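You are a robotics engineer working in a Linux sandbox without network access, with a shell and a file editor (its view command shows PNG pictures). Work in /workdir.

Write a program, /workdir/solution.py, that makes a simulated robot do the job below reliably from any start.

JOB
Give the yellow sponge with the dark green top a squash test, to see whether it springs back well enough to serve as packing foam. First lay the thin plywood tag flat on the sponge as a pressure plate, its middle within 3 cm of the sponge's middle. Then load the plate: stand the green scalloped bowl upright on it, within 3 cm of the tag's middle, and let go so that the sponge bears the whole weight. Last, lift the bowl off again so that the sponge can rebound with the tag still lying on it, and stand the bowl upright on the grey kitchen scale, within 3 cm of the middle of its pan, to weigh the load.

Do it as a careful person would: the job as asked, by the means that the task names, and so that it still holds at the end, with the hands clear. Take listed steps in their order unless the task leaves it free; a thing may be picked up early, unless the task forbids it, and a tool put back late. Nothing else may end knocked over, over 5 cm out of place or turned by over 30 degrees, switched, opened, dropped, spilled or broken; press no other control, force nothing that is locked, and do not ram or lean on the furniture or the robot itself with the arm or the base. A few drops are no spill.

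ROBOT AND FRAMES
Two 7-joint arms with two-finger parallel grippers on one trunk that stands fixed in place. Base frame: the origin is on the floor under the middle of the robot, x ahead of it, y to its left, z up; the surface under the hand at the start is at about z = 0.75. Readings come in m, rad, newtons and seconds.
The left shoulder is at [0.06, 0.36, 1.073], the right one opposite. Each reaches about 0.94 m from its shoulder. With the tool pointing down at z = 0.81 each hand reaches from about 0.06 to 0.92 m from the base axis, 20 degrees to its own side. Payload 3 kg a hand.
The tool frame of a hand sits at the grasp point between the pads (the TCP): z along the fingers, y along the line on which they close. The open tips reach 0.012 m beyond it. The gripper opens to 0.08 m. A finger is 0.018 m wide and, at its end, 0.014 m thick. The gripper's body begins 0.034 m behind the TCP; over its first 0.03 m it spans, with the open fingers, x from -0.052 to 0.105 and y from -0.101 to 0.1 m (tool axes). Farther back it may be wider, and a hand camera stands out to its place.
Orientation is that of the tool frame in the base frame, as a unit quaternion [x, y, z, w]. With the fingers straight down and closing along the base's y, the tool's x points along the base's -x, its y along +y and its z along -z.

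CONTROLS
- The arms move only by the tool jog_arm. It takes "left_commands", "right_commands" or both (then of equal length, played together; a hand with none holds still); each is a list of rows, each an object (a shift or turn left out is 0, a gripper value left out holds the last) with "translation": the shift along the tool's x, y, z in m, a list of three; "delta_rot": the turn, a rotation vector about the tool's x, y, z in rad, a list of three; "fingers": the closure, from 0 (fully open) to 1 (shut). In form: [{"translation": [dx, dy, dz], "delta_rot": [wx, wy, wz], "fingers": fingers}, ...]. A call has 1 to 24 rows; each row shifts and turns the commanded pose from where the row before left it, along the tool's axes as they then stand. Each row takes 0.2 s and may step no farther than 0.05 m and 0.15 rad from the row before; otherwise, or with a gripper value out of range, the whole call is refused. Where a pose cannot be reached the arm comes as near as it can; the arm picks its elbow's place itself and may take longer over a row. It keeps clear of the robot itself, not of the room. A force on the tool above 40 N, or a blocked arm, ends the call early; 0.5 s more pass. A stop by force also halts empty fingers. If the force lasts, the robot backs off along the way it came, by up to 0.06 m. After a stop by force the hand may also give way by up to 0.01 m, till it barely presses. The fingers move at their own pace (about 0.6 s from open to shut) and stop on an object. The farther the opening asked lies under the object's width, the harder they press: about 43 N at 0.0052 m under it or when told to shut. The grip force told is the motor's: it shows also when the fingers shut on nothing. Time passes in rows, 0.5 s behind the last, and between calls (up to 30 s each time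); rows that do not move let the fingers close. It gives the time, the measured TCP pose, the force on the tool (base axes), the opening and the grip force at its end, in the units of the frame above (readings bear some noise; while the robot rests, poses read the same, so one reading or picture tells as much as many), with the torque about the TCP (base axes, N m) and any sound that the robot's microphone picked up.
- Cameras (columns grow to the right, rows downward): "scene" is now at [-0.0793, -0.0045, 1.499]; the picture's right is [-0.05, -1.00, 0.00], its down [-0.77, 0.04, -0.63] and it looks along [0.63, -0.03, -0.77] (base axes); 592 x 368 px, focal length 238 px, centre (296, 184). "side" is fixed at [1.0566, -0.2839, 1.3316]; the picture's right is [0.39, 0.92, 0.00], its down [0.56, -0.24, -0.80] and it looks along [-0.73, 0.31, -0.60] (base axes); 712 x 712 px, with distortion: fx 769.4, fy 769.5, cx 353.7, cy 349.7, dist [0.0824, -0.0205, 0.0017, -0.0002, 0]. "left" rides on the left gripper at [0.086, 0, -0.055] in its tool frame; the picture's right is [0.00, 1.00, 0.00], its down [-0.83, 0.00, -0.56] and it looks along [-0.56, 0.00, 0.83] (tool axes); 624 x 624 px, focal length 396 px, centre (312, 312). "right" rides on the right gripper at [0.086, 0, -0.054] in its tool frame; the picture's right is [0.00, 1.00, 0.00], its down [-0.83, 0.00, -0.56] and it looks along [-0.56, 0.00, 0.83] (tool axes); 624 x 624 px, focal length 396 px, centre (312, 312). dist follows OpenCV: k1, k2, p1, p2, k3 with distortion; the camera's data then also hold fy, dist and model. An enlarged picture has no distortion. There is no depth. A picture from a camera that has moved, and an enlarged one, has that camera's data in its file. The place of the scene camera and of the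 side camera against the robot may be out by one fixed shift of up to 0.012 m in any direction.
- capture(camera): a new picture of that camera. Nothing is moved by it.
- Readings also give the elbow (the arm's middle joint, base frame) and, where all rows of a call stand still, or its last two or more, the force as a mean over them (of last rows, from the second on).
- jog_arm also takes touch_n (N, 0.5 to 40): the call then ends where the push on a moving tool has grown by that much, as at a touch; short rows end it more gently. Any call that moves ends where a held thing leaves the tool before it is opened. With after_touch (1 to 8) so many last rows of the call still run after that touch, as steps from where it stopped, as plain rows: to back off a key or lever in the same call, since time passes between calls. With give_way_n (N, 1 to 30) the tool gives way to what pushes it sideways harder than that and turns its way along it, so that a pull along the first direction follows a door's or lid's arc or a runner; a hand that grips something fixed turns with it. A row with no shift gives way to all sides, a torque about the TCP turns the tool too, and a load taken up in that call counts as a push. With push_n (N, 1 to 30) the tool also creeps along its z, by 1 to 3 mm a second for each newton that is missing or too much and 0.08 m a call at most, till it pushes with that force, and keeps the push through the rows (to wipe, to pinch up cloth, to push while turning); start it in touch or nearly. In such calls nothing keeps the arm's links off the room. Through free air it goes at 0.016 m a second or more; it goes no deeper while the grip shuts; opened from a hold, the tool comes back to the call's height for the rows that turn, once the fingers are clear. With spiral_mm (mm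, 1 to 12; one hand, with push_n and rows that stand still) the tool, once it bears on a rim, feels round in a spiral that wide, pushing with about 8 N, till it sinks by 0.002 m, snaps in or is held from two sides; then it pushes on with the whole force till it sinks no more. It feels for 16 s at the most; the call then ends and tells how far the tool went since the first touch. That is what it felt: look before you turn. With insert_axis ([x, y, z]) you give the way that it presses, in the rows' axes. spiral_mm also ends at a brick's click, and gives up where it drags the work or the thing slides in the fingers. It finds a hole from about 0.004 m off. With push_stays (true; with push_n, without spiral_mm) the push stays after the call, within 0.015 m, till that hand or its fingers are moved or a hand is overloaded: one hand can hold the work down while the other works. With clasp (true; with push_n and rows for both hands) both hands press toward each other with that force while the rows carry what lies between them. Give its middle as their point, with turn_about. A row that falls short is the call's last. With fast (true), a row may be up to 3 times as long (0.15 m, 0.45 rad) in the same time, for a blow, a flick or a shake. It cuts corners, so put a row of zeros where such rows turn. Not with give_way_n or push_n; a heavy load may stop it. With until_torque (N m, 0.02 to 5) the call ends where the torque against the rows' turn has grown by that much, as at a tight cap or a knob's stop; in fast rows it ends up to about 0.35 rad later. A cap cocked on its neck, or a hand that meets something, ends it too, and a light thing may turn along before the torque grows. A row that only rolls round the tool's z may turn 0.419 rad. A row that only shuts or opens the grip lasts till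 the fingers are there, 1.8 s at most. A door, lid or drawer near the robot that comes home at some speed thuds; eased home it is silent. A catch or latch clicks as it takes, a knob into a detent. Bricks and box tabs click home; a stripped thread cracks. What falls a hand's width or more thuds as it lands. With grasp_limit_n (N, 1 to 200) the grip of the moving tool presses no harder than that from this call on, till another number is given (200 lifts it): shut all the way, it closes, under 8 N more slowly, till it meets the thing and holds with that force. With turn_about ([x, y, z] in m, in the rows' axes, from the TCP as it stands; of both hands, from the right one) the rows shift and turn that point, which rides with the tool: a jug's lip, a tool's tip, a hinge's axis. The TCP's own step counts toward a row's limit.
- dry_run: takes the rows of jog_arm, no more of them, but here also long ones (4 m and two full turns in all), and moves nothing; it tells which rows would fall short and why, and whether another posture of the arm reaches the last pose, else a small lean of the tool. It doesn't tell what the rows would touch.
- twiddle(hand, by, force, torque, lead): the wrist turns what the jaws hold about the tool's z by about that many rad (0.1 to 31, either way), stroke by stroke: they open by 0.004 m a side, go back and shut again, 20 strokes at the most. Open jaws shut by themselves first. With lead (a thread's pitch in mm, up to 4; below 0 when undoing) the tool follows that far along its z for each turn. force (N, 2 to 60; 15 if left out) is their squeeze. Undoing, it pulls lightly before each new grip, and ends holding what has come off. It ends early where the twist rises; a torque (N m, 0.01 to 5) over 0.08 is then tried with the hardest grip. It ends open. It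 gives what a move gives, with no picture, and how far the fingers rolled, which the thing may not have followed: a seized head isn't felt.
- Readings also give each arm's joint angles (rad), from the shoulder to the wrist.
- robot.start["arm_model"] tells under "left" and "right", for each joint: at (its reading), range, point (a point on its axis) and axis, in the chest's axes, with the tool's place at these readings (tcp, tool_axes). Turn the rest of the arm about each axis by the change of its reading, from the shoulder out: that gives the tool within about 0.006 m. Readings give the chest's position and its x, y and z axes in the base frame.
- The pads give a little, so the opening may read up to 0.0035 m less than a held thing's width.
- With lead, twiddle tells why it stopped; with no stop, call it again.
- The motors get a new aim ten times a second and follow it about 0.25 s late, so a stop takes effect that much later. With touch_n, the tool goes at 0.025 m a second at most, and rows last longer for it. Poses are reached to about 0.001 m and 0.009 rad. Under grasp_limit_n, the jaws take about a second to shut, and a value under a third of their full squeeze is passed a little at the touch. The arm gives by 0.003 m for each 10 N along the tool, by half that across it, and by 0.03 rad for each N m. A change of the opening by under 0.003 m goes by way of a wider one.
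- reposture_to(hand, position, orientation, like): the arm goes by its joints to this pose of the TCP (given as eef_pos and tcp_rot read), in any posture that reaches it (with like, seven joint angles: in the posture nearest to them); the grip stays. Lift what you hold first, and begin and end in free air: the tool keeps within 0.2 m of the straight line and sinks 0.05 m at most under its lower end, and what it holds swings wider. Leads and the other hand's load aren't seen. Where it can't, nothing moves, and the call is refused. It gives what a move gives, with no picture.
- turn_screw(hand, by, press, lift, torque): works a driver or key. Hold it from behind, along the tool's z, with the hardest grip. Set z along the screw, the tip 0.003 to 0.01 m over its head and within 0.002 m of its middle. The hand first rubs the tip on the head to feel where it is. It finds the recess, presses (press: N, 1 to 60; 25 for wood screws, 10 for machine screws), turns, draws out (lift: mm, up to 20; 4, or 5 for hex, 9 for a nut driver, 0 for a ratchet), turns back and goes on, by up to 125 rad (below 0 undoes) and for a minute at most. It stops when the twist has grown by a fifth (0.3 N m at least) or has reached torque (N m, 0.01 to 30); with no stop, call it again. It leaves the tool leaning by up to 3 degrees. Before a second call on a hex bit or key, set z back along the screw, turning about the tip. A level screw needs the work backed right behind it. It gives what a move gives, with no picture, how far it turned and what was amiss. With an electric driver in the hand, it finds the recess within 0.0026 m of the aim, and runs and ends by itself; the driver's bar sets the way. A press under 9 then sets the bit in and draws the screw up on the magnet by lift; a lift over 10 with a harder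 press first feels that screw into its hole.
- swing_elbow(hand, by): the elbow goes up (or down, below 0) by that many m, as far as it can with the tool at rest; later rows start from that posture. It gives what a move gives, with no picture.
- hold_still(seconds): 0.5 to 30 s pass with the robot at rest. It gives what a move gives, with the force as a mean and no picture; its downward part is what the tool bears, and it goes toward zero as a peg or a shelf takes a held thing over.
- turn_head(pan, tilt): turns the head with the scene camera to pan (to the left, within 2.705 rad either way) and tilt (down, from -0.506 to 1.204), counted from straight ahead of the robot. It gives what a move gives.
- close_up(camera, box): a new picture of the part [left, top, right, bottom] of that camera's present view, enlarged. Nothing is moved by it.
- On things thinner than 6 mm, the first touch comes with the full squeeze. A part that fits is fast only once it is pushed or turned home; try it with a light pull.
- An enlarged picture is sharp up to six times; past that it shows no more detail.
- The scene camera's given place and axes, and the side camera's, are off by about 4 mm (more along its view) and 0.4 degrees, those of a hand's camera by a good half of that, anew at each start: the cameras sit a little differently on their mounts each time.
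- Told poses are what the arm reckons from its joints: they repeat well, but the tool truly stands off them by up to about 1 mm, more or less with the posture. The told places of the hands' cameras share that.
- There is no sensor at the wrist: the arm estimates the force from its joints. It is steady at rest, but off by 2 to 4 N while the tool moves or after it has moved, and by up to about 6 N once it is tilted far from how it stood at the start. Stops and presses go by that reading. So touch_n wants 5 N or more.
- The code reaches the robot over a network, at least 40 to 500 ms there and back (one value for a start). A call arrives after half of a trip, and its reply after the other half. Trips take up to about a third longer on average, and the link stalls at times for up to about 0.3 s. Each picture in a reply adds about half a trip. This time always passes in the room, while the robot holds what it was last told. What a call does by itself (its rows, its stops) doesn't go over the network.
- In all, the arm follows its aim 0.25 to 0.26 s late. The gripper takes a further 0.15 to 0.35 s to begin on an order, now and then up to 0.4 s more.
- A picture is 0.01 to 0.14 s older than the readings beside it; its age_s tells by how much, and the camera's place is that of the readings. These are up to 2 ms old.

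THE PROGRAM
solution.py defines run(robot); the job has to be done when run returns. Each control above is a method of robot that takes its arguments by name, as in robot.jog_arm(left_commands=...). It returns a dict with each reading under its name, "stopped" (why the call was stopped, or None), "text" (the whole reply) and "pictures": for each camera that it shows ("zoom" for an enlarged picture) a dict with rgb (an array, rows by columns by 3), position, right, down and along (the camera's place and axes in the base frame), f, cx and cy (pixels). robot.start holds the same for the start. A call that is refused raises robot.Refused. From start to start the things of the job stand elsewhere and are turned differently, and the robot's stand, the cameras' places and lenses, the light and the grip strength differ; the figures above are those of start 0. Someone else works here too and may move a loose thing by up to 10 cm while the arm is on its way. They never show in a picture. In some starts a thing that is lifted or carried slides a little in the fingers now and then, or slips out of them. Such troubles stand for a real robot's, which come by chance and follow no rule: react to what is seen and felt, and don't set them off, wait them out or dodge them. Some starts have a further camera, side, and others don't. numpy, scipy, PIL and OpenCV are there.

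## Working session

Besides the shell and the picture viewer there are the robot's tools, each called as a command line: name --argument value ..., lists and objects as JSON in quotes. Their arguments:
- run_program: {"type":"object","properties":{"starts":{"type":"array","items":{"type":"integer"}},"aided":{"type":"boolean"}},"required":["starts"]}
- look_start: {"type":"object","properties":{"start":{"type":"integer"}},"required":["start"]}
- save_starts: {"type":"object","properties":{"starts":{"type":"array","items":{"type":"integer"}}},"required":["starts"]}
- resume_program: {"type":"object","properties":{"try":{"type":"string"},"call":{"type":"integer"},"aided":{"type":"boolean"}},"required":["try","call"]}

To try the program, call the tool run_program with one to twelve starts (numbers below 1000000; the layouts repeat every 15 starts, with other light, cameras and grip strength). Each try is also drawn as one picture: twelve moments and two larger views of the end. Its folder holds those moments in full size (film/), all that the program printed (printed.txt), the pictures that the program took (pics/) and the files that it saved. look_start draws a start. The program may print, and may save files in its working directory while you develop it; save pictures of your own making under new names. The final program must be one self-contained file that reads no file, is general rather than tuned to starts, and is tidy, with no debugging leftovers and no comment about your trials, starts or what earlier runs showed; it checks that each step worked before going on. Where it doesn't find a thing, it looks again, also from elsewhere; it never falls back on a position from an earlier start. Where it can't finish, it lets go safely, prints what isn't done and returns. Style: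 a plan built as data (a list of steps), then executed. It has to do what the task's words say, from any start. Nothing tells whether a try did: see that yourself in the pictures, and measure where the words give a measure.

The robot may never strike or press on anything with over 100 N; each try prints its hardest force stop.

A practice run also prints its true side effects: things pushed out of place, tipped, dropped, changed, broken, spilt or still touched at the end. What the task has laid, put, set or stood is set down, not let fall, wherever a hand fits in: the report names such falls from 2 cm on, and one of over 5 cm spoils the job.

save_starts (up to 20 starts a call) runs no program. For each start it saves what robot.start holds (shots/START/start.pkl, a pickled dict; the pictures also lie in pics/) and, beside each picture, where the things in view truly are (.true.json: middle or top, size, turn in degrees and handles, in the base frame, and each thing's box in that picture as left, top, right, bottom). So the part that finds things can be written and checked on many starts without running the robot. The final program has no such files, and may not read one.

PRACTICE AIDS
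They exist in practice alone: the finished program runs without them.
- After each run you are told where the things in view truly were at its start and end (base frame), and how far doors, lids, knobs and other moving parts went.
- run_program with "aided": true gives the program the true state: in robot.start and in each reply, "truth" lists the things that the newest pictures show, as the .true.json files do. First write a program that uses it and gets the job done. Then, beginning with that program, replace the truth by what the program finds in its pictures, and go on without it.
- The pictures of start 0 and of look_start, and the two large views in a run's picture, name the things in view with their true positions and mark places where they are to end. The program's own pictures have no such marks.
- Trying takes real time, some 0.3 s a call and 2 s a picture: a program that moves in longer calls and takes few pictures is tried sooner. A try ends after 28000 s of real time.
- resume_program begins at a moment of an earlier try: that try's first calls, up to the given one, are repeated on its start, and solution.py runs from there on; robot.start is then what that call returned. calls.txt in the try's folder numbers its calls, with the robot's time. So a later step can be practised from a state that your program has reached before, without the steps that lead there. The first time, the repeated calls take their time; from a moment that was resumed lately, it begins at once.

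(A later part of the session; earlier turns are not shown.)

run_program --starts '[12201,12262,12323,12384,12445,12506,12567,12628,12689,12750,12811,12872]'

```text
start 12201: the program ran to its end; ended at 116 s after 93 calls; force stops 0; side effects: none; picture: runs/055_start12201/film.png
truly, at the start (base frame, m): plywood gift tag middle [0.495, -0.009, 0.751], turned 90.0 degrees; sponge middle [0.359, -0.106, 0.766]; green scalloped bowl middle [0.606, 0.15, 0.775], turned -117.0 degrees; kitchen scale pan top [0.568, -0.2, 0.768], turned -90.0 degrees; kitchen scale middle [0.55, -0.2, 0.759], turned -90.0 degrees; measuring jug middle [0.6, -0.44, 0.822], turned -70.0 degrees; rose pearl strand middle [0.764, 0.197, 0.759]; white silk thread middle [0.769, 0.203, 0.76]; rose pearl strand middle [0.769, 0.192, 0.759]; kitchen scale tare button middle [0.464, -0.255, 0.769], slid to -0.0 (shut 0.0, open 0.002); amber bead strand middle [0.784, 0.262, 0.76]; green bead strand middle [0.696, -0.232, 0.758]; green bead strand middle [0.707, -0.249, 0.756]; glue remover spray trigger middle [0.294, -0.38, 0.93], turned to -0.0 degrees (shut 0.0, open 20.0); white pearl middle [0.847, 0.198, 0.761], turned 48.0 degrees; white pearl middle [0.847, 0.207, 0.761], turned 101.0 degrees
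truly, at the end (base frame, m): plywood gift tag middle [0.359, -0.106, 0.784], turned 137.0 degrees; sponge middle [0.359, -0.106, 0.766]; green scalloped bowl middle [0.565, -0.202, 0.793], turned -154.0 degrees; kitchen scale pan top [0.568, -0.2, 0.768], turned -90.0 degrees; glue remover spray trigger middle [0.294, -0.38, 0.93], turned to -0.0 degrees (shut 0.0, open 20.0); toggles drawer middle [0.339, -0.499, 0.884], slid to 0.0 (shut 0.0, open 0.11); steel hoops drawer middle [0.339, -0.606, 0.884], slid to 0.0 (shut 0.0, open 0.11); wood beads drawer middle [0.339, -0.499, 0.828], slid to 0.0 (shut 0.0, open 0.11); glue remover spray middle [0.32, -0.365, 0.862], turned 30.0 degrees; measuring jug middle [0.6, -0.44, 0.822], turned -70.0 degrees; jewellery box lid middle [0.355, 0.36, 0.806], turned to -0.0 degrees (shut 0.0, open 100.0); brass wire drawer middle [0.339, -0.606, 0.828], slid to 0.0 (shut 0.0, open 0.11); blue bead strand middle [0.531, 0.427, 0.76]; repairs drawer middle [0.339, -0.499, 0.772], slid to 0.0 (shut 0.0, open 0.11); walnut jewellery box middle [0.355, 0.36, 0.775], turned 90.0 degrees; star charms drawer middle [0.339, -0.714, 0.884], slid to 0.0 (shut 0.0, open 0.11)
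truly, parts that move: kitchen scale tare button slides from 0 (shut) to 2 (open) mm: -0 at the start, -0 to -0 on the way, -0 at the end; glue remover spray trigger turns from 0 (shut) to 20 (open) degrees: -0 at the start, -0 to -0 on the way, -0 at the end; jewellery box lid turns from 0 (shut) to 100 (open) degrees: -0 at the start, -0 to -0 on the way, -0 at the end; toggles drawer slides from 0 (shut) to 110 (open) mm: 0 at the start, 0 to 0 on the way, 0 at the end; steel hoops drawer slides from 0 (shut) to 110 (open) mm: 0 at the start, 0 to 0 on the way, 0 at the end; wood beads drawer slides from 0 (shut) to 110 (open) mm: 0 at the start, 0 to 0 on the way, 0 at the end; brass wire drawer slides from 0 (shut) to 110 (open) mm: 0 at the start, 0 to 0 on the way, 0 at the end; repairs drawer slides from 0 (shut) to 110 (open) mm: 0 at the start, 0 to 0 on the way, 0 at the end
done: find the four things
setback: the tag slipped out of the fingers
setback: the tag slipped out of the fingers
done: lay the tag on the sponge
done: stand the bowl on the tag
done: let the sponge bear the bowl
done: stand the bowl on the scale
done: see that the tag still lies on the sponge
done: take the hands clear

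start 12262: the program ran to its end; ended at 108 s after 93 calls; force stops 0; side effects: none; picture: runs/055_start12262/film.png
truly, at the start (base frame, m): plywood gift tag middle [0.37, -0.05, 0.751], turned 90.0 degrees; sponge middle [0.57, 0.091, 0.766]; green scalloped bowl middle [0.665, 0.268, 0.775], turned -108.0 degrees; kitchen scale pan top [0.618, -0.1, 0.768], turned -90.0 degrees; glue remover spray trigger middle [0.343, -0.28, 0.93], turned to -0.0 degrees (shut 0.0, open 20.0); beaded wire bangle middle [0.43, 0.29, 0.753], turned 90.0 degrees; kitchen scale tare button middle [0.514, -0.155, 0.769], slid to -0.0 (shut 0.0, open 0.002); kitchen scale middle [0.6, -0.1, 0.759], turned -90.0 degrees; pink bead strand middle [0.573, 0.382, 0.759]; glue remover spray middle [0.37, -0.265, 0.862], turned 30.0 degrees; jewellery box lid middle [0.405, 0.46, 0.806], turned to -0.0 degrees (shut 0.0, open 100.0); measuring jug middle [0.65, -0.34, 0.822], turned -70.0 degrees; walnut jewellery box middle [0.405, 0.46, 0.775], turned 90.0 degrees; toggles drawer middle [0.389, -0.399, 0.884], slid to 0.0 (shut 0.0, open 0.11); green bead strand middle [0.746, -0.133, 0.758]; green bead strand middle [0.757, -0.149, 0.756]
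truly, at the end (base frame, m): plywood gift tag middle [0.569, 0.107, 0.784], turned 161.0 degrees; sponge middle [0.569, 0.108, 0.766]; green scalloped bowl middle [0.619, -0.1, 0.793], turned -106.0 degrees; kitchen scale pan top [0.618, -0.1, 0.768], turned -90.0 degrees; toggles drawer middle [0.389, -0.399, 0.884], slid to 0.0 (shut 0.0, open 0.11); steel hoops drawer middle [0.389, -0.506, 0.884], slid to 0.0 (shut 0.0, open 0.11); glue remover spray trigger middle [0.343, -0.28, 0.93], turned to -0.0 degrees (shut 0.0, open 20.0); star charms drawer middle [0.389, -0.614, 0.884], slid to 0.0 (shut 0.0, open 0.11); wood beads drawer middle [0.389, -0.399, 0.828], slid to 0.0 (shut 0.0, open 0.11); brass wire drawer middle [0.389, -0.506, 0.828], slid to 0.0 (shut 0.0, open 0.11); findings chest middle [0.385, -0.56, 0.837], turned 90.0 degrees; jewellery box lid middle [0.405, 0.46, 0.806], turned to -0.0 degrees (shut 0.0, open 100.0); glue remover spray middle [0.37, -0.265, 0.862], turned 30.0 degrees; waxed cord drawer middle [0.389, -0.614, 0.828], slid to 0.0 (shut 0.0, open 0.11); repairs drawer middle [0.389, -0.399, 0.772], slid to 0.0 (shut 0.0, open 0.11); walnut jewellery box middle [0.405, 0.46, 0.775], turned 90.0 degrees
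truly, parts that move: glue remover spray trigger turns from 0 (shut) to 20 (open) degrees: -0 at the start, -0 to -0 on the way, -0 at the end; kitchen scale tare button slides from 0 (shut) to 2 (open) mm: -0 at the start, -0 to -0 on the way, -0 at the end; jewellery box lid turns from 0 (shut) to 100 (open) degrees: -0 at the start, -0 to -0 on the way, -0 at the end; toggles drawer slides from 0 (shut) to 110 (open) mm: 0 at the start, 0 to 0 on the way, 0 at the end; steel hoops drawer slides from 0 (shut) to 110 (open) mm: 0 at the start, 0 to 0 on the way, 0 at the end; star charms drawer slides from 0 (shut) to 110 (open) mm: 0 at the start, 0 to 0 on the way, 0 at the end; wood beads drawer slides from 0 (shut) to 110 (open) mm: 0 at the start, 0 to 0 on the way, 0 at the end; brass wire drawer slides from 0 (shut) to 110 (open) mm: 0 at the start, 0 to 0 on the way, 0 at the end
done: find the four things
done: lay the tag on the sponge
setback: the bowl has moved
done: stand the bowl on the tag
done: let the sponge bear the bowl
setback: the bowl slipped out of the fingers
done: stand the bowl on the scale
done: see that the tag still lies on the sponge
done: take the hands clear

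start 12323: the program ran to its end; ended at 91 s after 66 calls; force stops 0; side effects: none; picture: runs/055_start12323/film.png
truly, at the start (base frame, m): plywood gift tag middle [0.502, -0.053, 0.751], turned 90.0 degrees; sponge middle [0.298, -0.229, 0.766]; green scalloped bowl middle [0.574, 0.123, 0.775], turned -121.0 degrees; kitchen scale pan top [0.568, -0.2, 0.768], turned -90.0 degrees; glue remover spray trigger middle [0.293, -0.38, 0.93], turned to -0.0 degrees (shut 0.0, open 20.0); glue remover spray middle [0.32, -0.365, 0.862], turned 30.0 degrees; rose pearl strand middle [0.764, 0.196, 0.759]; kitchen scale tare button middle [0.464, -0.255, 0.769], slid to -0.0 (shut 0.0, open 0.002); white silk thread middle [0.769, 0.202, 0.76]; heart print bead middle [0.762, 0.024, 0.756], turned 60.0 degrees; heart print bead middle [0.772, 0.027, 0.756], turned 70.0 degrees; heart print bead middle [0.769, 0.021, 0.756], turned 100.0 degrees; heart print bead middle [0.765, 0.013, 0.756], turned 150.0 degrees; heart print bead middle [0.776, 0.02, 0.756], turned 140.0 degrees; heart print bead middle [0.781, 0.024, 0.756], turned -80.0 degrees; heart print bead middle [0.763, 0.006, 0.756], turned -110.0 degrees
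truly, at the end (base frame, m): plywood gift tag middle [0.299, -0.231, 0.784], turned 84.0 degrees; sponge middle [0.298, -0.229, 0.766]; green scalloped bowl middle [0.563, -0.202, 0.793], turned 150.0 degrees; kitchen scale pan top [0.568, -0.2, 0.768], turned -90.0 degrees; glue remover spray trigger middle [0.293, -0.38, 0.93], turned to -0.0 degrees (shut 0.0, open 20.0); toggles drawer middle [0.339, -0.499, 0.884], slid to 0.0 (shut 0.0, open 0.11); steel hoops drawer middle [0.339, -0.606, 0.884], slid to 0.0 (shut 0.0, open 0.11); wood beads drawer middle [0.339, -0.499, 0.828], slid to 0.0 (shut 0.0, open 0.11); glue remover spray middle [0.32, -0.365, 0.862], turned 30.0 degrees; measuring jug middle [0.6, -0.44, 0.822], turned -70.0 degrees; jewellery box lid middle [0.355, 0.36, 0.806], turned to -0.0 degrees (shut 0.0, open 100.0); brass wire drawer middle [0.339, -0.606, 0.828], slid to 0.0 (shut 0.0, open 0.11); blue bead strand middle [0.531, 0.427, 0.76]; walnut jewellery box middle [0.355, 0.36, 0.775], turned 90.0 degrees; ink pad middle [0.475, 0.545, 0.758], turned 90.0 degrees; findings chest middle [0.335, -0.66, 0.837], turned 90.0 degrees
truly, parts that move: glue remover spray trigger turns from 0 (shut) to 20 (open) degrees: -0 at the start, -0 to -0 on the way, -0 at the end; kitchen scale tare button slides from 0 (shut) to 2 (open) mm: -0 at the start, -0 to -0 on the way, -0 at the end; repairs drawer slides from 0 (shut) to 110 (open) mm: 0 at the start, 0 to 0 on the way, 0 at the end; jewellery box lid turns from 0 (shut) to 100 (open) degrees: -0 at the start, -0 to -0 on the way, -0 at the end; tweezer arm turns from 0 (shut) to 8 (open) degrees: -0 at the start, -0 to -0 on the way, -0 at the end; brass wire drawer slides from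 0 (shut) to 110 (open) mm: 0 at the start, 0 to 0 on the way, 0 at the end; star charms drawer slides from 0 (shut) to 110 (open) mm: 0 at the start, 0 to 0 on the way, 0 at the end; tags drawer slides from 0 (shut) to 110 (open) mm: 0 at the start, 0 to 0 on the way, 0 at the end
done: find the four things
done: lay the tag on the sponge
done: stand the bowl on the tag
done: let the sponge bear the bowl
done: stand the bowl on the scale
done: see that the tag still lies on the sponge
done: take the hands clear

start 12384: the program ran to its end; ended at 182 s after 135 calls; force stops 0; side effects: none; picture: runs/055_start12384/film.png
truly, at the start (base frame, m): plywood gift tag middle [0.347, 0.015, 0.751], turned 90.0 degrees; sponge middle [0.393, -0.148, 0.766]; green scalloped bowl middle [0.553, 0.218, 0.775], turned 5.0 degrees; kitchen scale pan top [0.618, -0.15, 0.768], turned -90.0 degrees; pink bead strand middle [0.573, 0.332, 0.759]; ash gem box middle [0.661, 0.41, 0.769], turned 91.0 degrees; glue remover spray trigger middle [0.344, -0.33, 0.93], turned to -0.0 degrees (shut 0.0, open 20.0); beaded wire bangle middle [0.43, 0.24, 0.753], turned 90.0 degrees; jewellery box lid middle [0.405, 0.41, 0.806], turned to -0.0 degrees (shut 0.0, open 100.0); blue bead strand middle [0.581, 0.477, 0.76]; kitchen scale tare button middle [0.514, -0.205, 0.769], slid to -0.0 (shut 0.0, open 0.002); glue remover spray middle [0.37, -0.315, 0.862], turned 30.0 degrees; walnut jewellery box middle [0.405, 0.41, 0.775], turned 90.0 degrees; kitchen scale middle [0.6, -0.15, 0.759], turned -90.0 degrees; measuring jug middle [0.65, -0.39, 0.822], turned -70.0 degrees; rose pearl strand middle [0.814, 0.247, 0.759]
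truly, at the end (base frame, m): plywood gift tag middle [0.396, -0.143, 0.784], turned 123.0 degrees; sponge middle [0.395, -0.143, 0.766]; green scalloped bowl middle [0.616, -0.15, 0.793], turned -15.0 degrees; kitchen scale pan top [0.618, -0.15, 0.768], turned -90.0 degrees; glue remover spray trigger middle [0.344, -0.33, 0.93], turned to -0.0 degrees (shut 0.0, open 20.0); toggles drawer middle [0.389, -0.449, 0.884], slid to 0.0 (shut 0.0, open 0.11); steel hoops drawer middle [0.389, -0.556, 0.884], slid to 0.0 (shut 0.0, open 0.11); jewellery box lid middle [0.405, 0.41, 0.806], turned to -0.0 degrees (shut 0.0, open 100.0); glue remover spray middle [0.37, -0.315, 0.862], turned 30.0 degrees; star charms drawer middle [0.389, -0.664, 0.884], slid to 0.0 (shut 0.0, open 0.11); findings chest middle [0.385, -0.61, 0.837], turned 90.0 degrees; measuring jug middle [0.65, -0.39, 0.822], turned -70.0 degrees; walnut jewellery box middle [0.405, 0.41, 0.775], turned 90.0 degrees; blue bead strand middle [0.581, 0.477, 0.76]; pink bead strand middle [0.573, 0.332, 0.759]; shallow gift box lid middle [0.38, 0.63, 0.782], turned 96.0 degrees
truly, parts that move: glue remover spray trigger turns from 0 (shut) to 20 (open) degrees: -0 at the start, -0 to -0 on the way, -0 at the end; jewellery box lid turns from 0 (shut) to 100 (open) degrees: -0 at the start, -0 to -0 on the way, -0 at the end; kitchen scale tare button slides from 0 (shut) to 2 (open) mm: -0 at the start, -0 to -0 on the way, -0 at the end; repairs drawer slides from 0 (shut) to 110 (open) mm: 0 at the start, 0 to 0 on the way, 0 at the end; wood beads drawer slides from 0 (shut) to 110 (open) mm: 0 at the start, 0 to 0 on the way, 0 at the end; brass wire drawer slides from 0 (shut) to 110 (open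) mm: 0 at the start, 0 to 0 on the way, 0 at the end; tags drawer slides from 0 (shut) to 110 (open) mm: 0 at the start, 0 to 0 on the way, 0 at the end; toggles drawer slides from 0 (shut) to 110 (open) mm: 0 at the start, 0 to 0 on the way, 0 at the end
done: find the four things
done: lay the tag on the sponge
done: stand the bowl on the tag
done: let the sponge bear the bowl
setback: the bowl slipped out of the fingers
done: stand the bowl on the scale
done: lay the tag on the sponge
done: stand the bowl on the tag
done: let the sponge bear the bowl
done: stand the bowl on the scale
done: see that the tag still lies on the sponge
done: take the hands clear

start 12445: the program ran to its end; ended at 146 s after 126 calls; force stops 0; side effects: none; picture: runs/055_start12445/film.png
truly, at the start (base frame, m): plywood gift tag middle [0.488, 0.076, 0.751], turned 90.0 degrees; sponge middle [0.466, -0.088, 0.766]; green scalloped bowl middle [0.665, 0.195, 0.775], turned 119.0 degrees; kitchen scale pan top [0.668, -0.1, 0.768], turned -90.0 degrees; glue remover spray trigger middle [0.393, -0.28, 0.93], turned to -0.0 degrees (shut 0.0, open 20.0); kitchen scale tare button middle [0.564, -0.155, 0.769], slid to -0.0 (shut 0.0, open 0.002); measuring jug middle [0.7, -0.34, 0.822], turned -70.0 degrees; glue remover spray middle [0.42, -0.265, 0.862], turned 30.0 degrees; kitchen scale middle [0.65, -0.1, 0.759], turned -90.0 degrees; beaded wire bangle middle [0.48, 0.29, 0.753], turned 90.0 degrees; pink bead strand middle [0.623, 0.382, 0.759]; jewellery box lid middle [0.455, 0.46, 0.806], turned to -0.0 degrees (shut 0.0, open 100.0); green bead strand middle [0.796, -0.133, 0.758]; green bead strand middle [0.807, -0.149, 0.756]; walnut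 jewellery box middle [0.455, 0.46, 0.775], turned 90.0 degrees; peach bead strand middle [0.806, -0.052, 0.759]
truly, at the end (base frame, m): plywood gift tag middle [0.465, -0.089, 0.784], turned 21.0 degrees; sponge middle [0.466, -0.088, 0.766]; green scalloped bowl middle [0.668, -0.098, 0.793], turned 120.0 degrees; kitchen scale pan top [0.668, -0.1, 0.768], turned -90.0 degrees; glue remover spray trigger middle [0.393, -0.28, 0.93], turned to -0.0 degrees (shut 0.0, open 20.0); wood beads drawer middle [0.439, -0.399, 0.828], slid to 0.0 (shut 0.0, open 0.11); brass wire drawer middle [0.439, -0.506, 0.828], slid to 0.0 (shut 0.0, open 0.11); findings chest middle [0.435, -0.56, 0.837], turned 90.0 degrees; jewellery box lid middle [0.455, 0.46, 0.806], turned to -0.0 degrees (shut 0.0, open 100.0); glue remover spray middle [0.42, -0.265, 0.862], turned 30.0 degrees; repairs drawer middle [0.439, -0.399, 0.772], slid to 0.0 (shut 0.0, open 0.11); tags drawer middle [0.439, -0.506, 0.772], slid to 0.0 (shut 0.0, open 0.11); walnut jewellery box middle [0.455, 0.46, 0.775], turned 90.0 degrees; rings drawer middle [0.439, -0.614, 0.772], slid to 0.0 (shut 0.0, open 0.11); measuring jug middle [0.7, -0.34, 0.822], turned -70.0 degrees; beaded wire bangle middle [0.48, 0.29, 0.753], turned 90.0 degrees
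truly, parts that move: glue remover spray trigger turns from 0 (shut) to 20 (open) degrees: -0 at the start, -0 to -0 on the way, -0 at the end; kitchen scale tare button slides from 0 (shut) to 2 (open) mm: -0 at the start, -0 to -0 on the way, -0 at the end; jewellery box lid turns from 0 (shut) to 100 (open) degrees: -0 at the start, -0 to -0 on the way, -0 at the end; wood beads drawer slides from 0 (shut) to 110 (open) mm: 0 at the start, 0 to 0 on the way, 0 at the end; brass wire drawer slides from 0 (shut) to 110 (open) mm: 0 at the start, 0 to 0 on the way, 0 at the end; repairs drawer slides from 0 (shut) to 110 (open) mm: 0 at the start, 0 to 0 on the way, 0 at the end; tags drawer slides from 0 (shut) to 110 (open) mm: 0 at the start, 0 to 0 on the way, 0 at the end; rings drawer slides from 0 (shut) to 110 (open) mm: 0 at the start, 0 to 0 on the way, 0 at the end
done: find the four things
done: lay the tag on the sponge
done: stand the bowl on the tag
done: let the sponge bear the bowl
setback: the bowl slipped out of the fingers
setback: no arm reaches both the bowl and its place
done: stand the bowl on the scale
done: see that the tag still lies on the sponge
done: take the hands clear

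start 12506: the program ran to its end; ended at 151 s after 380 calls; force stops 0; side effects: none; picture: runs/055_start12506/film.png
truly, at the start (base frame, m): plywood gift tag middle [0.336, 0.13, 0.751], turned 90.0 degrees; sponge middle [0.381, -0.14, 0.766]; green scalloped bowl middle [0.573, 0.135, 0.775], turned -78.0 degrees; kitchen scale pan top [0.618, -0.15, 0.768], turned -90.0 degrees; pink bead strand middle [0.573, 0.332, 0.759]; rose pearl strand middle [0.814, 0.247, 0.759]; measuring jug middle [0.65, -0.39, 0.822], turned -70.0 degrees; heart print bead middle [0.819, 0.071, 0.756], turned 100.0 degrees; amber bead strand middle [0.834, 0.312, 0.76]; ash gem box middle [0.661, 0.41, 0.769], turned 91.0 degrees; heart print bead middle [0.815, 0.063, 0.756], turned 150.0 degrees; gold heart bead middle [0.755, 0.012, 0.756], turned -100.0 degrees; heart print bead middle [0.826, 0.07, 0.756], turned 140.0 degrees; heart print bead middle [0.823, 0.064, 0.756], turned 110.0 degrees; heart print bead middle [0.831, 0.075, 0.756], turned -80.0 degrees; glue remover spray trigger middle [0.344, -0.33, 0.93], turned to -0.0 degrees (shut 0.0, open 20.0)
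truly, at the end (base frame, m): plywood gift tag middle [0.336, 0.13, 0.751], turned 90.0 degrees; sponge middle [0.381, -0.14, 0.766]; green scalloped bowl middle [0.573, 0.135, 0.775], turned -78.0 degrees; kitchen scale pan top [0.618, -0.15, 0.768], turned -90.0 degrees; toggles drawer middle [0.389, -0.449, 0.884], slid to 0.0 (shut 0.0, open 0.11); glue remover spray trigger middle [0.344, -0.33, 0.93], turned to -0.0 degrees (shut 0.0, open 20.0); steel hoops drawer middle [0.389, -0.556, 0.884], slid to 0.0 (shut 0.0, open 0.11); wood beads drawer middle [0.389, -0.449, 0.828], slid to 0.0 (shut 0.0, open 0.11); jewellery box lid middle [0.405, 0.41, 0.806], turned to -0.0 degrees (shut 0.0, open 100.0); glue remover spray middle [0.37, -0.315, 0.862], turned 30.0 degrees; star charms drawer middle [0.389, -0.664, 0.884], slid to 0.0 (shut 0.0, open 0.11); findings chest middle [0.385, -0.61, 0.837], turned 90.0 degrees; repairs drawer middle [0.389, -0.449, 0.772], slid to 0.0 (shut 0.0, open 0.11); measuring jug middle [0.65, -0.39, 0.822], turned -70.0 degrees; walnut jewellery box middle [0.405, 0.41, 0.775], turned 90.0 degrees; blue bead strand middle [0.581, 0.477, 0.76]
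truly, parts that move: glue remover spray trigger turns from 0 (shut) to 20 (open) degrees: -0 at the start, -0 to -0 on the way, -0 at the end; jewellery box lid turns from 0 (shut) to 100 (open) degrees: -0 at the start, -0 to -0 on the way, -0 at the end; kitchen scale tare button slides from 0 (shut) to 2 (open) mm: -0 at the start, -0 to -0 on the way, -0 at the end; wood beads drawer slides from 0 (shut) to 110 (open) mm: 0 at the start, 0 to 0 on the way, 0 at the end; repairs drawer slides from 0 (shut) to 110 (open) mm: 0 at the start, 0 to 0 on the way, 0 at the end; tweezer arm turns from 0 (shut) to 8 (open) degrees: -0 at the start, -0 to -0 on the way, -0 at the end; toggles drawer slides from 0 (shut) to 110 (open) mm: 0 at the start, 0 to 0 on the way, 0 at the end; steel hoops drawer slides from 0 (shut) to 110 (open) mm: 0 at the start, 0 to 0 on the way, 0 at the end
done: find the four things
setback: no arm reaches both the tag and its place
setback: there is no room to move the tag
setback: no arm reaches both the tag and its place
setback: no arm reaches both the tag and its place
setback: there is no room to move the tag
setback: no arm reaches both the tag and its place
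setback: no arm reaches both the tag and its place
setback: no arm reaches both the tag and its place
setback: no arm reaches both the tag and its place
setback: no arm reaches both the tag and its place
setback: no arm reaches both the tag and its place
setback: no arm reaches both the tag and its place
setback: no arm reaches both the tag and its place
setback: no arm reaches both the tag and its place
setback: no arm reaches both the tag and its place
setback: no arm reaches both the tag and its place
setback: no arm reaches both the tag and its place
setback: no arm reaches both the tag and its place
setback: no arm reaches both the tag and its place
setback: no arm reaches both the tag and its place
not done: lay the tag on the sponge; stand the bowl on the tag; let the sponge bear the bowl; stand the bowl on the scale; see that the tag still lies on the sponge

start 12567: the program ran to its end; ended at 119 s after 87 calls; force stops 0; side effects: none; picture: runs/055_start12567/film.png
truly, at the start (base frame, m): plywood gift tag middle [0.577, 0.077, 0.751], turned 90.0 degrees; sponge middle [0.406, -0.134, 0.766]; green scalloped bowl middle [0.595, 0.199, 0.775], turned -105.0 degrees; kitchen scale pan top [0.618, -0.15, 0.768], turned -90.0 degrees; beaded wire bangle middle [0.43, 0.24, 0.753], turned 90.0 degrees; measuring jug middle [0.65, -0.39, 0.822], turned -70.0 degrees; glue remover spray trigger middle [0.344, -0.33, 0.93], turned to -0.0 degrees (shut 0.0, open 20.0); kitchen scale tare button middle [0.514, -0.205, 0.769], slid to -0.0 (shut 0.0, open 0.002); pink bead strand middle [0.573, 0.332, 0.759]; kitchen scale middle [0.6, -0.15, 0.759], turned -90.0 degrees; glue remover spray middle [0.37, -0.315, 0.862], turned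 30.0 degrees; jewellery box lid middle [0.405, 0.41, 0.806], turned to -0.0 degrees (shut 0.0, open 100.0); walnut jewellery box middle [0.405, 0.41, 0.775], turned 90.0 degrees; green bead strand middle [0.746, -0.182, 0.758]; green bead strand middle [0.757, -0.199, 0.756]; wood beads drawer middle [0.389, -0.449, 0.828], slid to 0.0 (shut 0.0, open 0.11)
truly, at the end (base frame, m): plywood gift tag middle [0.405, -0.133, 0.784], turned 61.0 degrees; sponge middle [0.407, -0.134, 0.766]; green scalloped bowl middle [0.62, -0.149, 0.793], turned -104.0 degrees; kitchen scale pan top [0.618, -0.15, 0.768], turned -90.0 degrees; glue remover spray trigger middle [0.344, -0.33, 0.93], turned to -0.0 degrees (shut 0.0, open 20.0); toggles drawer middle [0.389, -0.449, 0.884], slid to 0.0 (shut 0.0, open 0.11); steel hoops drawer middle [0.389, -0.556, 0.884], slid to 0.0 (shut 0.0, open 0.11); wood beads drawer middle [0.389, -0.449, 0.828], slid to 0.0 (shut 0.0, open 0.11); jewellery box lid middle [0.405, 0.41, 0.806], turned to -0.0 degrees (shut 0.0, open 100.0); glue remover spray middle [0.37, -0.315, 0.862], turned 30.0 degrees; star charms drawer middle [0.389, -0.664, 0.884], slid to 0.0 (shut 0.0, open 0.11); findings chest middle [0.385, -0.61, 0.837], turned 90.0 degrees; repairs drawer middle [0.389, -0.449, 0.772], slid to 0.0 (shut 0.0, open 0.11); measuring jug middle [0.65, -0.39, 0.822], turned -70.0 degrees; walnut jewellery box middle [0.405, 0.41, 0.775], turned 90.0 degrees; blue bead strand middle [0.581, 0.477, 0.76]
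truly, parts that move: glue remover spray trigger turns from 0 (shut) to 20 (open) degrees: -0 at the start, -0 to -0 on the way, -0 at the end; kitchen scale tare button slides from 0 (shut) to 2 (open) mm: -0 at the start, -0 to -0 on the way, -0 at the end; jewellery box lid turns from 0 (shut) to 100 (open) degrees: -0 at the start, -0 to -0 on the way, -0 at the end; wood beads drawer slides from 0 (shut) to 110 (open) mm: 0 at the start, 0 to 0 on the way, 0 at the end; repairs drawer slides from 0 (shut) to 110 (open) mm: 0 at the start, 0 to 0 on the way, 0 at the end; tags drawer slides from 0 (shut) to 110 (open) mm: 0 at the start, 0 to 0 on the way, 0 at the end; toggles drawer slides from 0 (shut) to 110 (open) mm: 0 at the start, 0 to 0 on the way, 0 at the end; steel hoops drawer slides from 0 (shut) to 110 (open) mm: 0 at the start, 0 to 0 on the way, 0 at the end
done: find the four things
done: lay the tag on the sponge
setback: the bowl has moved
done: stand the bowl on the tag
done: let the sponge bear the bowl
done: stand the bowl on the scale
done: see that the tag still lies on the sponge
done: take the hands clear

start 12628: the program ran to its end; ended at 89 s after 72 calls; force stops 0; side effects: none; picture: runs/055_start12628/film.png
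truly, at the start (base frame, m): plywood gift tag middle [0.486, 0.07, 0.751], turned 90.0 degrees; sponge middle [0.388, 0.009, 0.766]; green scalloped bowl middle [0.656, 0.207, 0.775], turned -139.0 degrees; kitchen scale pan top [0.668, -0.1, 0.768], turned -90.0 degrees; measuring jug middle [0.7, -0.34, 0.822], turned -70.0 degrees; glue remover spray trigger middle [0.393, -0.28, 0.93], turned to -0.0 degrees (shut 0.0, open 20.0); kitchen scale tare button middle [0.564, -0.155, 0.769], slid to -0.0 (shut 0.0, open 0.002); glue remover spray middle [0.42, -0.265, 0.862], turned 30.0 degrees; kitchen scale middle [0.65, -0.1, 0.759], turned -90.0 degrees; green bead strand middle [0.796, -0.133, 0.758]; pink bead strand middle [0.623, 0.382, 0.759]; green bead strand middle [0.807, -0.149, 0.756]; beaded wire bangle middle [0.48, 0.29, 0.753], turned 90.0 degrees; jewellery box lid middle [0.455, 0.46, 0.806], turned to -0.0 degrees (shut 0.0, open 100.0); repairs drawer middle [0.439, -0.399, 0.772], slid to 0.0 (shut 0.0, open 0.11); peach bead strand middle [0.806, -0.052, 0.759]
truly, at the end (base frame, m): plywood gift tag middle [0.39, 0.011, 0.784], turned 124.0 degrees; sponge middle [0.388, 0.009, 0.766]; green scalloped bowl middle [0.671, -0.102, 0.793], turned -141.0 degrees; kitchen scale pan top [0.668, -0.1, 0.768], turned -90.0 degrees; glue remover spray trigger middle [0.393, -0.28, 0.93], turned to -0.0 degrees (shut 0.0, open 20.0); findings chest middle [0.435, -0.56, 0.837], turned 90.0 degrees; jewellery box lid middle [0.455, 0.46, 0.806], turned to -0.0 degrees (shut 0.0, open 100.0); glue remover spray middle [0.42, -0.265, 0.862], turned 30.0 degrees; walnut jewellery box middle [0.455, 0.46, 0.775], turned 90.0 degrees; beaded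 wire bangle middle [0.48, 0.29, 0.753], turned 90.0 degrees; measuring jug middle [0.7, -0.34, 0.822], turned -70.0 degrees; pink bead strand middle [0.623, 0.382, 0.759]; blue bead strand middle [0.631, 0.527, 0.76]; beaded wire bangle middle [0.65, -0.5, 0.753], turned 90.0 degrees; shallow gift box lid middle [0.43, 0.68, 0.782], turned 96.0 degrees; shallow gift box middle [0.43, 0.68, 0.766], turned 96.0 degrees
truly, parts that move: glue remover spray trigger turns from 0 (shut) to 20 (open) degrees: -0 at the start, -0 to -0 on the way, -0 at the end; kitchen scale tare button slides from 0 (shut) to 2 (open) mm: -0 at the start, -0 to -0 on the way, -0 at the end; jewellery box lid turns from 0 (shut) to 100 (open) degrees: -0 at the start, -0 to -0 on the way, -0 at the end; repairs drawer slides from 0 (shut) to 110 (open) mm: 0 at the start, 0 to 0 on the way, 0 at the end; toggles drawer slides from 0 (shut) to 110 (open) mm: 0 at the start, 0 to 0 on the way, 0 at the end; wood beads drawer slides from 0 (shut) to 110 (open) mm: 0 at the start, 0 to 0 on the way, 0 at the end; tags drawer slides from 0 (shut) to 110 (open) mm: 0 at the start, 0 to 0 on the way, 0 at the end
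done: find the four things
setback: the tag has moved
done: lay the tag on the sponge
done: stand the bowl on the tag
done: let the sponge bear the bowl
done: stand the bowl on the scale
done: see that the tag still lies on the sponge
done: take the hands clear

start 12689: the program ran to its end; ended at 116 s after 90 calls; force stops 1, the hardest at 40 N; side effects: none; picture: runs/055_start12689/film.png
truly, at the start (base frame, m): plywood gift tag middle [0.33, 0.236, 0.751], turned 90.0 degrees; sponge middle [0.358, -0.113, 0.766]; green scalloped bowl middle [0.585, 0.178, 0.775], turned 62.0 degrees; kitchen scale pan top [0.618, -0.15, 0.768], turned -90.0 degrees; measuring jug middle [0.65, -0.39, 0.822], turned -70.0 degrees; kitchen scale tare button middle [0.514, -0.205, 0.769], slid to -0.0 (shut 0.0, open 0.002); kitchen scale middle [0.6, -0.15, 0.759], turned -90.0 degrees; glue remover spray trigger middle [0.343, -0.33, 0.93], turned to -0.0 degrees (shut 0.0, open 20.0); glue remover spray middle [0.37, -0.315, 0.862], turned 30.0 degrees; pink bead strand middle [0.573, 0.332, 0.759]; green bead strand middle [0.746, -0.183, 0.758]; ash gem box middle [0.661, 0.41, 0.769], turned 91.0 degrees; green bead strand middle [0.757, -0.199, 0.756]; toggles drawer middle [0.389, -0.449, 0.884], slid to 0.0 (shut 0.0, open 0.11); blue bead strand middle [0.581, 0.477, 0.76]; jewellery box lid middle [0.405, 0.41, 0.806], turned to -0.0 degrees (shut 0.0, open 100.0)
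truly, at the end (base frame, m): plywood gift tag middle [0.36, -0.115, 0.784], turned 128.0 degrees; sponge middle [0.358, -0.113, 0.766]; green scalloped bowl middle [0.617, -0.151, 0.793], turned 28.0 degrees; kitchen scale pan top [0.618, -0.15, 0.768], turned -90.0 degrees; toggles drawer middle [0.389, -0.449, 0.884], slid to 0.0 (shut 0.0, open 0.11); glue remover spray trigger middle [0.343, -0.33, 0.93], turned to -0.0 degrees (shut 0.0, open 20.0); steel hoops drawer middle [0.389, -0.556, 0.884], slid to 0.0 (shut 0.0, open 0.11); wood beads drawer middle [0.389, -0.449, 0.828], slid to 0.0 (shut 0.0, open 0.11); jewellery box lid middle [0.405, 0.41, 0.806], turned to -0.0 degrees (shut 0.0, open 100.0); brass wire drawer middle [0.389, -0.556, 0.828], slid to 0.0 (shut 0.0, open 0.11); glue remover spray middle [0.37, -0.315, 0.862], turned 30.0 degrees; star charms drawer middle [0.389, -0.664, 0.884], slid to 0.0 (shut 0.0, open 0.11); findings chest middle [0.385, -0.61, 0.837], turned 90.0 degrees; repairs drawer middle [0.389, -0.449, 0.772], slid to 0.0 (shut 0.0, open 0.11); measuring jug middle [0.65, -0.39, 0.822], turned -70.0 degrees; walnut jewellery box middle [0.405, 0.41, 0.775], turned 90.0 degrees
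truly, parts that move: kitchen scale tare button slides from 0 (shut) to 2 (open) mm: -0 at the start, -0 to -0 on the way, -0 at the end; glue remover spray trigger turns from 0 (shut) to 20 (open) degrees: -0 at the start, -0 to -0 on the way, -0 at the end; toggles drawer slides from 0 (shut) to 110 (open) mm: 0 at the start, 0 to 0 on the way, 0 at the end; jewellery box lid turns from 0 (shut) to 100 (open) degrees: -0 at the start, -0 to -0 on the way, -0 at the end; steel hoops drawer slides from 0 (shut) to 110 (open) mm: 0 at the start, 0 to 0 on the way, 0 at the end; wood beads drawer slides from 0 (shut) to 110 (open) mm: 0 at the start, 0 to 0 on the way, 0 at the end; brass wire drawer slides from 0 (shut) to 110 (open) mm: 0 at the start, 0 to 0 on the way, 0 at the end; repairs drawer slides from 0 (shut) to 110 (open) mm: 0 at the start, 0 to 0 on the way, 0 at the end
done: find the four things
done: lay the tag on the sponge
setback: the bowl slipped out of the fingers
setback: stopped in row 2 (left hand): the held thing left the tool; the commanded pose is now the measured one
done: stand the bowl on the tag
done: let the sponge bear the bowl
done: stand the bowl on the scale
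done: see that the tag still lies on the sponge
done: take the hands clear

start 12750: the program ran to its end; ended at 121 s after 100 calls; force stops 0; side effects: none; picture: runs/055_start12750/film.png
truly, at the start (base frame, m): plywood gift tag middle [0.337, 0.135, 0.751], turned 90.0 degrees; sponge middle [0.413, -0.09, 0.766]; green scalloped bowl middle [0.571, 0.037, 0.775], turned 13.0 degrees; kitchen scale pan top [0.618, -0.15, 0.768], turned -90.0 degrees; measuring jug middle [0.65, -0.39, 0.822], turned -70.0 degrees; kitchen scale middle [0.6, -0.15, 0.759], turned -90.0 degrees; kitchen scale tare button middle [0.514, -0.205, 0.769], slid to -0.0 (shut 0.0, open 0.002); green bead strand middle [0.746, -0.182, 0.758]; green bead strand middle [0.757, -0.199, 0.756]; beaded wire bangle middle [0.43, 0.24, 0.753], turned 90.0 degrees; peach bead strand middle [0.756, -0.102, 0.759]; jewellery box lid middle [0.405, 0.41, 0.806], turned to -0.0 degrees (shut 0.0, open 100.0); peach bead strand middle [0.758, -0.091, 0.757]; peach bead strand middle [0.763, -0.085, 0.757]; pink bead strand middle [0.573, 0.332, 0.759]; glue remover spray middle [0.37, -0.315, 0.862], turned 30.0 degrees
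truly, at the end (base frame, m): plywood gift tag middle [0.414, -0.09, 0.784], turned 60.0 degrees; sponge middle [0.406, -0.085, 0.766]; green scalloped bowl middle [0.618, -0.15, 0.793], turned 15.0 degrees; kitchen scale pan top [0.618, -0.15, 0.768], turned -90.0 degrees; toggles drawer middle [0.389, -0.449, 0.884], slid to 0.0 (shut 0.0, open 0.11); glue remover spray trigger middle [0.344, -0.33, 0.93], turned to -0.0 degrees (shut 0.0, open 20.0); steel hoops drawer middle [0.389, -0.556, 0.884], slid to 0.0 (shut 0.0, open 0.11); wood beads drawer middle [0.389, -0.449, 0.828], slid to 0.0 (shut 0.0, open 0.11); jewellery box lid middle [0.405, 0.41, 0.806], turned to -0.0 degrees (shut 0.0, open 100.0); glue remover spray middle [0.37, -0.315, 0.862], turned 30.0 degrees; star charms drawer middle [0.389, -0.664, 0.884], slid to 0.0 (shut 0.0, open 0.11); findings chest middle [0.385, -0.61, 0.837], turned 90.0 degrees; repairs drawer middle [0.389, -0.449, 0.772], slid to 0.0 (shut 0.0, open 0.11); measuring jug middle [0.65, -0.39, 0.822], turned -70.0 degrees; walnut jewellery box middle [0.405, 0.41, 0.775], turned 90.0 degrees; tags drawer middle [0.389, -0.556, 0.772], slid to 0.0 (shut 0.0, open 0.11)
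truly, parts that move: kitchen scale tare button slides from 0 (shut) to 2 (open) mm: -0 at the start, -0 to -0 on the way, -0 at the end; jewellery box lid turns from 0 (shut) to 100 (open) degrees: -0 at the start, -0 to -0 on the way, -0 at the end; glue remover spray trigger turns from 0 (shut) to 20 (open) degrees: -0 at the start, -0 to -0 on the way, -0 at the end; toggles drawer slides from 0 (shut) to 110 (open) mm: 0 at the start, 0 to 0 on the way, 0 at the end; wood beads drawer slides from 0 (shut) to 110 (open) mm: 0 at the start, 0 to 0 on the way, 0 at the end; repairs drawer slides from 0 (shut) to 110 (open) mm: 0 at the start, 0 to 0 on the way, 0 at the end; tags drawer slides from 0 (shut) to 110 (open) mm: 0 at the start, 0 to 0 on the way, 0 at the end; brass wire drawer slides from 0 (shut) to 110 (open) mm: 0 at the start, 0 to 0 on the way, 0 at the end
done: find the four things
setback: the fingers didn't get hold of the tag
setback: the tag slipped out of the fingers
done: lay the tag on the sponge
done: stand the bowl on the tag
done: let the sponge bear the bowl
done: stand the bowl on the scale
done: see that the tag still lies on the sponge
done: take the hands clear

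start 12811: the program ran to its end; ended at 561 s after 405 calls; force stops 1, the hardest at 40 N; side effects: none; picture: runs/055_start12811/film.png
truly, at the start (base frame, m): plywood gift tag middle [0.525, 0.193, 0.751], turned 90.0 degrees; sponge middle [0.425, 0.135, 0.766]; green scalloped bowl middle [0.639, 0.225, 0.775], turned -177.0 degrees; kitchen scale pan top [0.568, -0.1, 0.768], turned -90.0 degrees; pink bead strand middle [0.523, 0.382, 0.759]; kitchen scale middle [0.55, -0.1, 0.759], turned -90.0 degrees; kitchen scale tare button middle [0.464, -0.155, 0.769], slid to -0.0 (shut 0.0, open 0.002); ash gem box middle [0.611, 0.46, 0.769], turned 91.0 degrees; jewellery box lid middle [0.355, 0.46, 0.806], turned to -0.0 degrees (shut 0.0, open 100.0); green bead strand middle [0.696, -0.132, 0.758]; blue bead strand middle [0.531, 0.527, 0.76]; green bead strand middle [0.707, -0.149, 0.756]; peach bead strand middle [0.706, -0.052, 0.759]; measuring jug middle [0.6, -0.34, 0.822], turned -70.0 degrees; peach bead strand middle [0.708, -0.041, 0.757]; peach bead strand middle [0.713, -0.035, 0.757]
truly, at the end (base frame, m): plywood gift tag middle [0.539, 0.271, 0.751], turned 88.0 degrees; sponge middle [0.425, 0.135, 0.766]; green scalloped bowl middle [0.639, 0.225, 0.775], turned -177.0 degrees; kitchen scale pan top [0.568, -0.1, 0.768], turned -90.0 degrees; toggles drawer middle [0.339, -0.399, 0.884], slid to 0.0 (shut 0.0, open 0.11); steel hoops drawer middle [0.339, -0.506, 0.884], slid to 0.0 (shut 0.0, open 0.11); glue remover spray trigger middle [0.294, -0.28, 0.93], turned to -0.0 degrees (shut 0.0, open 20.0); star charms drawer middle [0.339, -0.614, 0.884], slid to 0.0 (shut 0.0, open 0.11); wood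 beads drawer middle [0.339, -0.399, 0.828], slid to 0.0 (shut 0.0, open 0.11); brass wire drawer middle [0.339, -0.506, 0.828], slid to 0.0 (shut 0.0, open 0.11); jewellery box lid middle [0.355, 0.46, 0.806], turned to -0.0 degrees (shut 0.0, open 100.0); findings chest middle [0.335, -0.56, 0.837], turned 90.0 degrees; measuring jug middle [0.6, -0.34, 0.822], turned -70.0 degrees; waxed cord drawer middle [0.339, -0.614, 0.828], slid to 0.0 (shut 0.0, open 0.11); glue remover spray middle [0.32, -0.265, 0.862], turned 30.0 degrees; walnut jewellery box middle [0.355, 0.46, 0.775], turned 90.0 degrees
truly, parts that move: kitchen scale tare button slides from 0 (shut) to 2 (open) mm: -0 at the start, -0 to -0 on the way, -0 at the end; jewellery box lid turns from 0 (shut) to 100 (open) degrees: -0 at the start, -0 to -0 on the way, -0 at the end; glue remover spray trigger turns from 0 (shut) to 20 (open) degrees: -0 at the start, -0 to -0 on the way, -0 at the end; wood beads drawer slides from 0 (shut) to 110 (open) mm: 0 at the start, 0 to 0 on the way, 0 at the end; repairs drawer slides from 0 (shut) to 110 (open) mm: 0 at the start, 0 to 0 on the way, 0 at the end; toggles drawer slides from 0 (shut) to 110 (open) mm: 0 at the start, 0 to 0 on the way, 0 at the end; steel hoops drawer slides from 0 (shut) to 110 (open) mm: 0 at the start, 0 to 0 on the way, 0 at the end; star charms drawer slides from 0 (shut) to 110 (open) mm: 0 at the start, 0 to 0 on the way, 0 at the end
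done: find the four things
setback: the tag wasn't where it had been
setback: the tag wasn't where it had been
setback: the tag wasn't where it had been
setback: the tag wasn't where it had been
setback: the tag wasn't where it had been
setback: the tag wasn't where it had been
setback: the tag wasn't where it had been
setback: the tag wasn't where it had been
setback: the tag wasn't where it had been
setback: the tag wasn't where it had been
setback: the tag wasn't where it had been
setback: the tag wasn't where it had been
setback: the tag wasn't where it had been
setback: the tag wasn't where it had been
setback: the tag wasn't where it had been
setback: the tag wasn't where it had been
setback: the tag wasn't where it had been
setback: the tag wasn't where it had been
setback: the tag wasn't where it had been
setback: the tag wasn't where it had been
not done: lay the tag on the sponge; stand the bowl on the tag; let the sponge bear the bowl; stand the bowl on the scale; see that the tag still lies on the sponge

start 12872: the program ran to its end; ended at 86 s after 65 calls; force stops 0; side effects: none; picture: runs/055_start12872/film.png
truly, at the start (base frame, m): plywood gift tag middle [0.525, 0.049, 0.751], turned 90.0 degrees; sponge middle [0.376, 0.085, 0.766]; green scalloped bowl middle [0.623, 0.219, 0.775], turned 18.0 degrees; kitchen scale pan top [0.618, -0.1, 0.768], turned -90.0 degrees; kitchen scale tare button middle [0.514, -0.155, 0.769], slid to -0.0 (shut 0.0, open 0.002); kitchen scale middle [0.6, -0.1, 0.759], turned -90.0 degrees; beaded wire bangle middle [0.43, 0.29, 0.753], turned 90.0 degrees; glue remover spray trigger middle [0.343, -0.28, 0.93], turned to -0.0 degrees (shut 0.0, open 20.0); glue remover spray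 middle [0.37, -0.265, 0.862], turned 30.0 degrees; jewellery box lid middle [0.405, 0.46, 0.806], turned to -0.0 degrees (shut 0.0, open 100.0); pink bead strand middle [0.573, 0.382, 0.759]; measuring jug middle [0.65, -0.34, 0.822], turned -70.0 degrees; walnut jewellery box middle [0.405, 0.46, 0.775], turned 90.0 degrees; green bead strand middle [0.746, -0.133, 0.758]; green bead strand middle [0.757, -0.149, 0.756]; peach bead strand middle [0.756, -0.052, 0.759]
truly, at the end (base frame, m): plywood gift tag middle [0.373, 0.085, 0.784], turned 89.0 degrees; sponge middle [0.376, 0.085, 0.766]; green scalloped bowl middle [0.617, -0.102, 0.793], turned 15.0 degrees; kitchen scale pan top [0.618, -0.1, 0.768], turned -90.0 degrees; toggles drawer middle [0.389, -0.399, 0.884], slid to 0.0 (shut 0.0, open 0.11); steel hoops drawer middle [0.389, -0.506, 0.884], slid to 0.0 (shut 0.0, open 0.11); glue remover spray trigger middle [0.343, -0.28, 0.93], turned to -0.0 degrees (shut 0.0, open 20.0); star charms drawer middle [0.389, -0.614, 0.884], slid to 0.0 (shut 0.0, open 0.11); wood beads drawer middle [0.389, -0.399, 0.828], slid to 0.0 (shut 0.0, open 0.11); brass wire drawer middle [0.389, -0.506, 0.828], slid to 0.0 (shut 0.0, open 0.11); findings chest middle [0.385, -0.56, 0.837], turned 90.0 degrees; jewellery box lid middle [0.405, 0.46, 0.806], turned to -0.0 degrees (shut 0.0, open 100.0); glue remover spray middle [0.37, -0.265, 0.862], turned 30.0 degrees; repairs drawer middle [0.389, -0.399, 0.772], slid to 0.0 (shut 0.0, open 0.11); tags drawer middle [0.389, -0.506, 0.772], slid to 0.0 (shut 0.0, open 0.11); walnut jewellery box middle [0.405, 0.46, 0.775], turned 90.0 degrees
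truly, parts that move: kitchen scale tare button slides from 0 (shut) to 2 (open) mm: -0 at the start, -0 to -0 on the way, -0 at the end; glue remover spray trigger turns from 0 (shut) to 20 (open) degrees: -0 at the start, -0 to -0 on the way, -0 at the end; jewellery box lid turns from 0 (shut) to 100 (open) degrees: -0 at the start, -0 to -0 on the way, -0 at the end; toggles drawer slides from 0 (shut) to 110 (open) mm: 0 at the start, 0 to 0 on the way, 0 at the end; wood beads drawer slides from 0 (shut) to 110 (open) mm: 0 at the start, 0 to 0 on the way, 0 at the end; brass wire drawer slides from 0 (shut) to 110 (open) mm: 0 at the start, 0 to 0 on the way, 0 at the end; repairs drawer slides from 0 (shut) to 110 (open) mm: 0 at the start, 0 to 0 on the way, 0 at the end; tags drawer slides from 0 (shut) to 110 (open) mm: 0 at the start, 0 to 0 on the way, 0 at the end
done: find the four things
done: lay the tag on the sponge
done: stand the bowl on the tag
done: let the sponge bear the bowl
done: stand the bowl on the scale
done: see that the tag still lies on the sponge
done: take the hands clear
```

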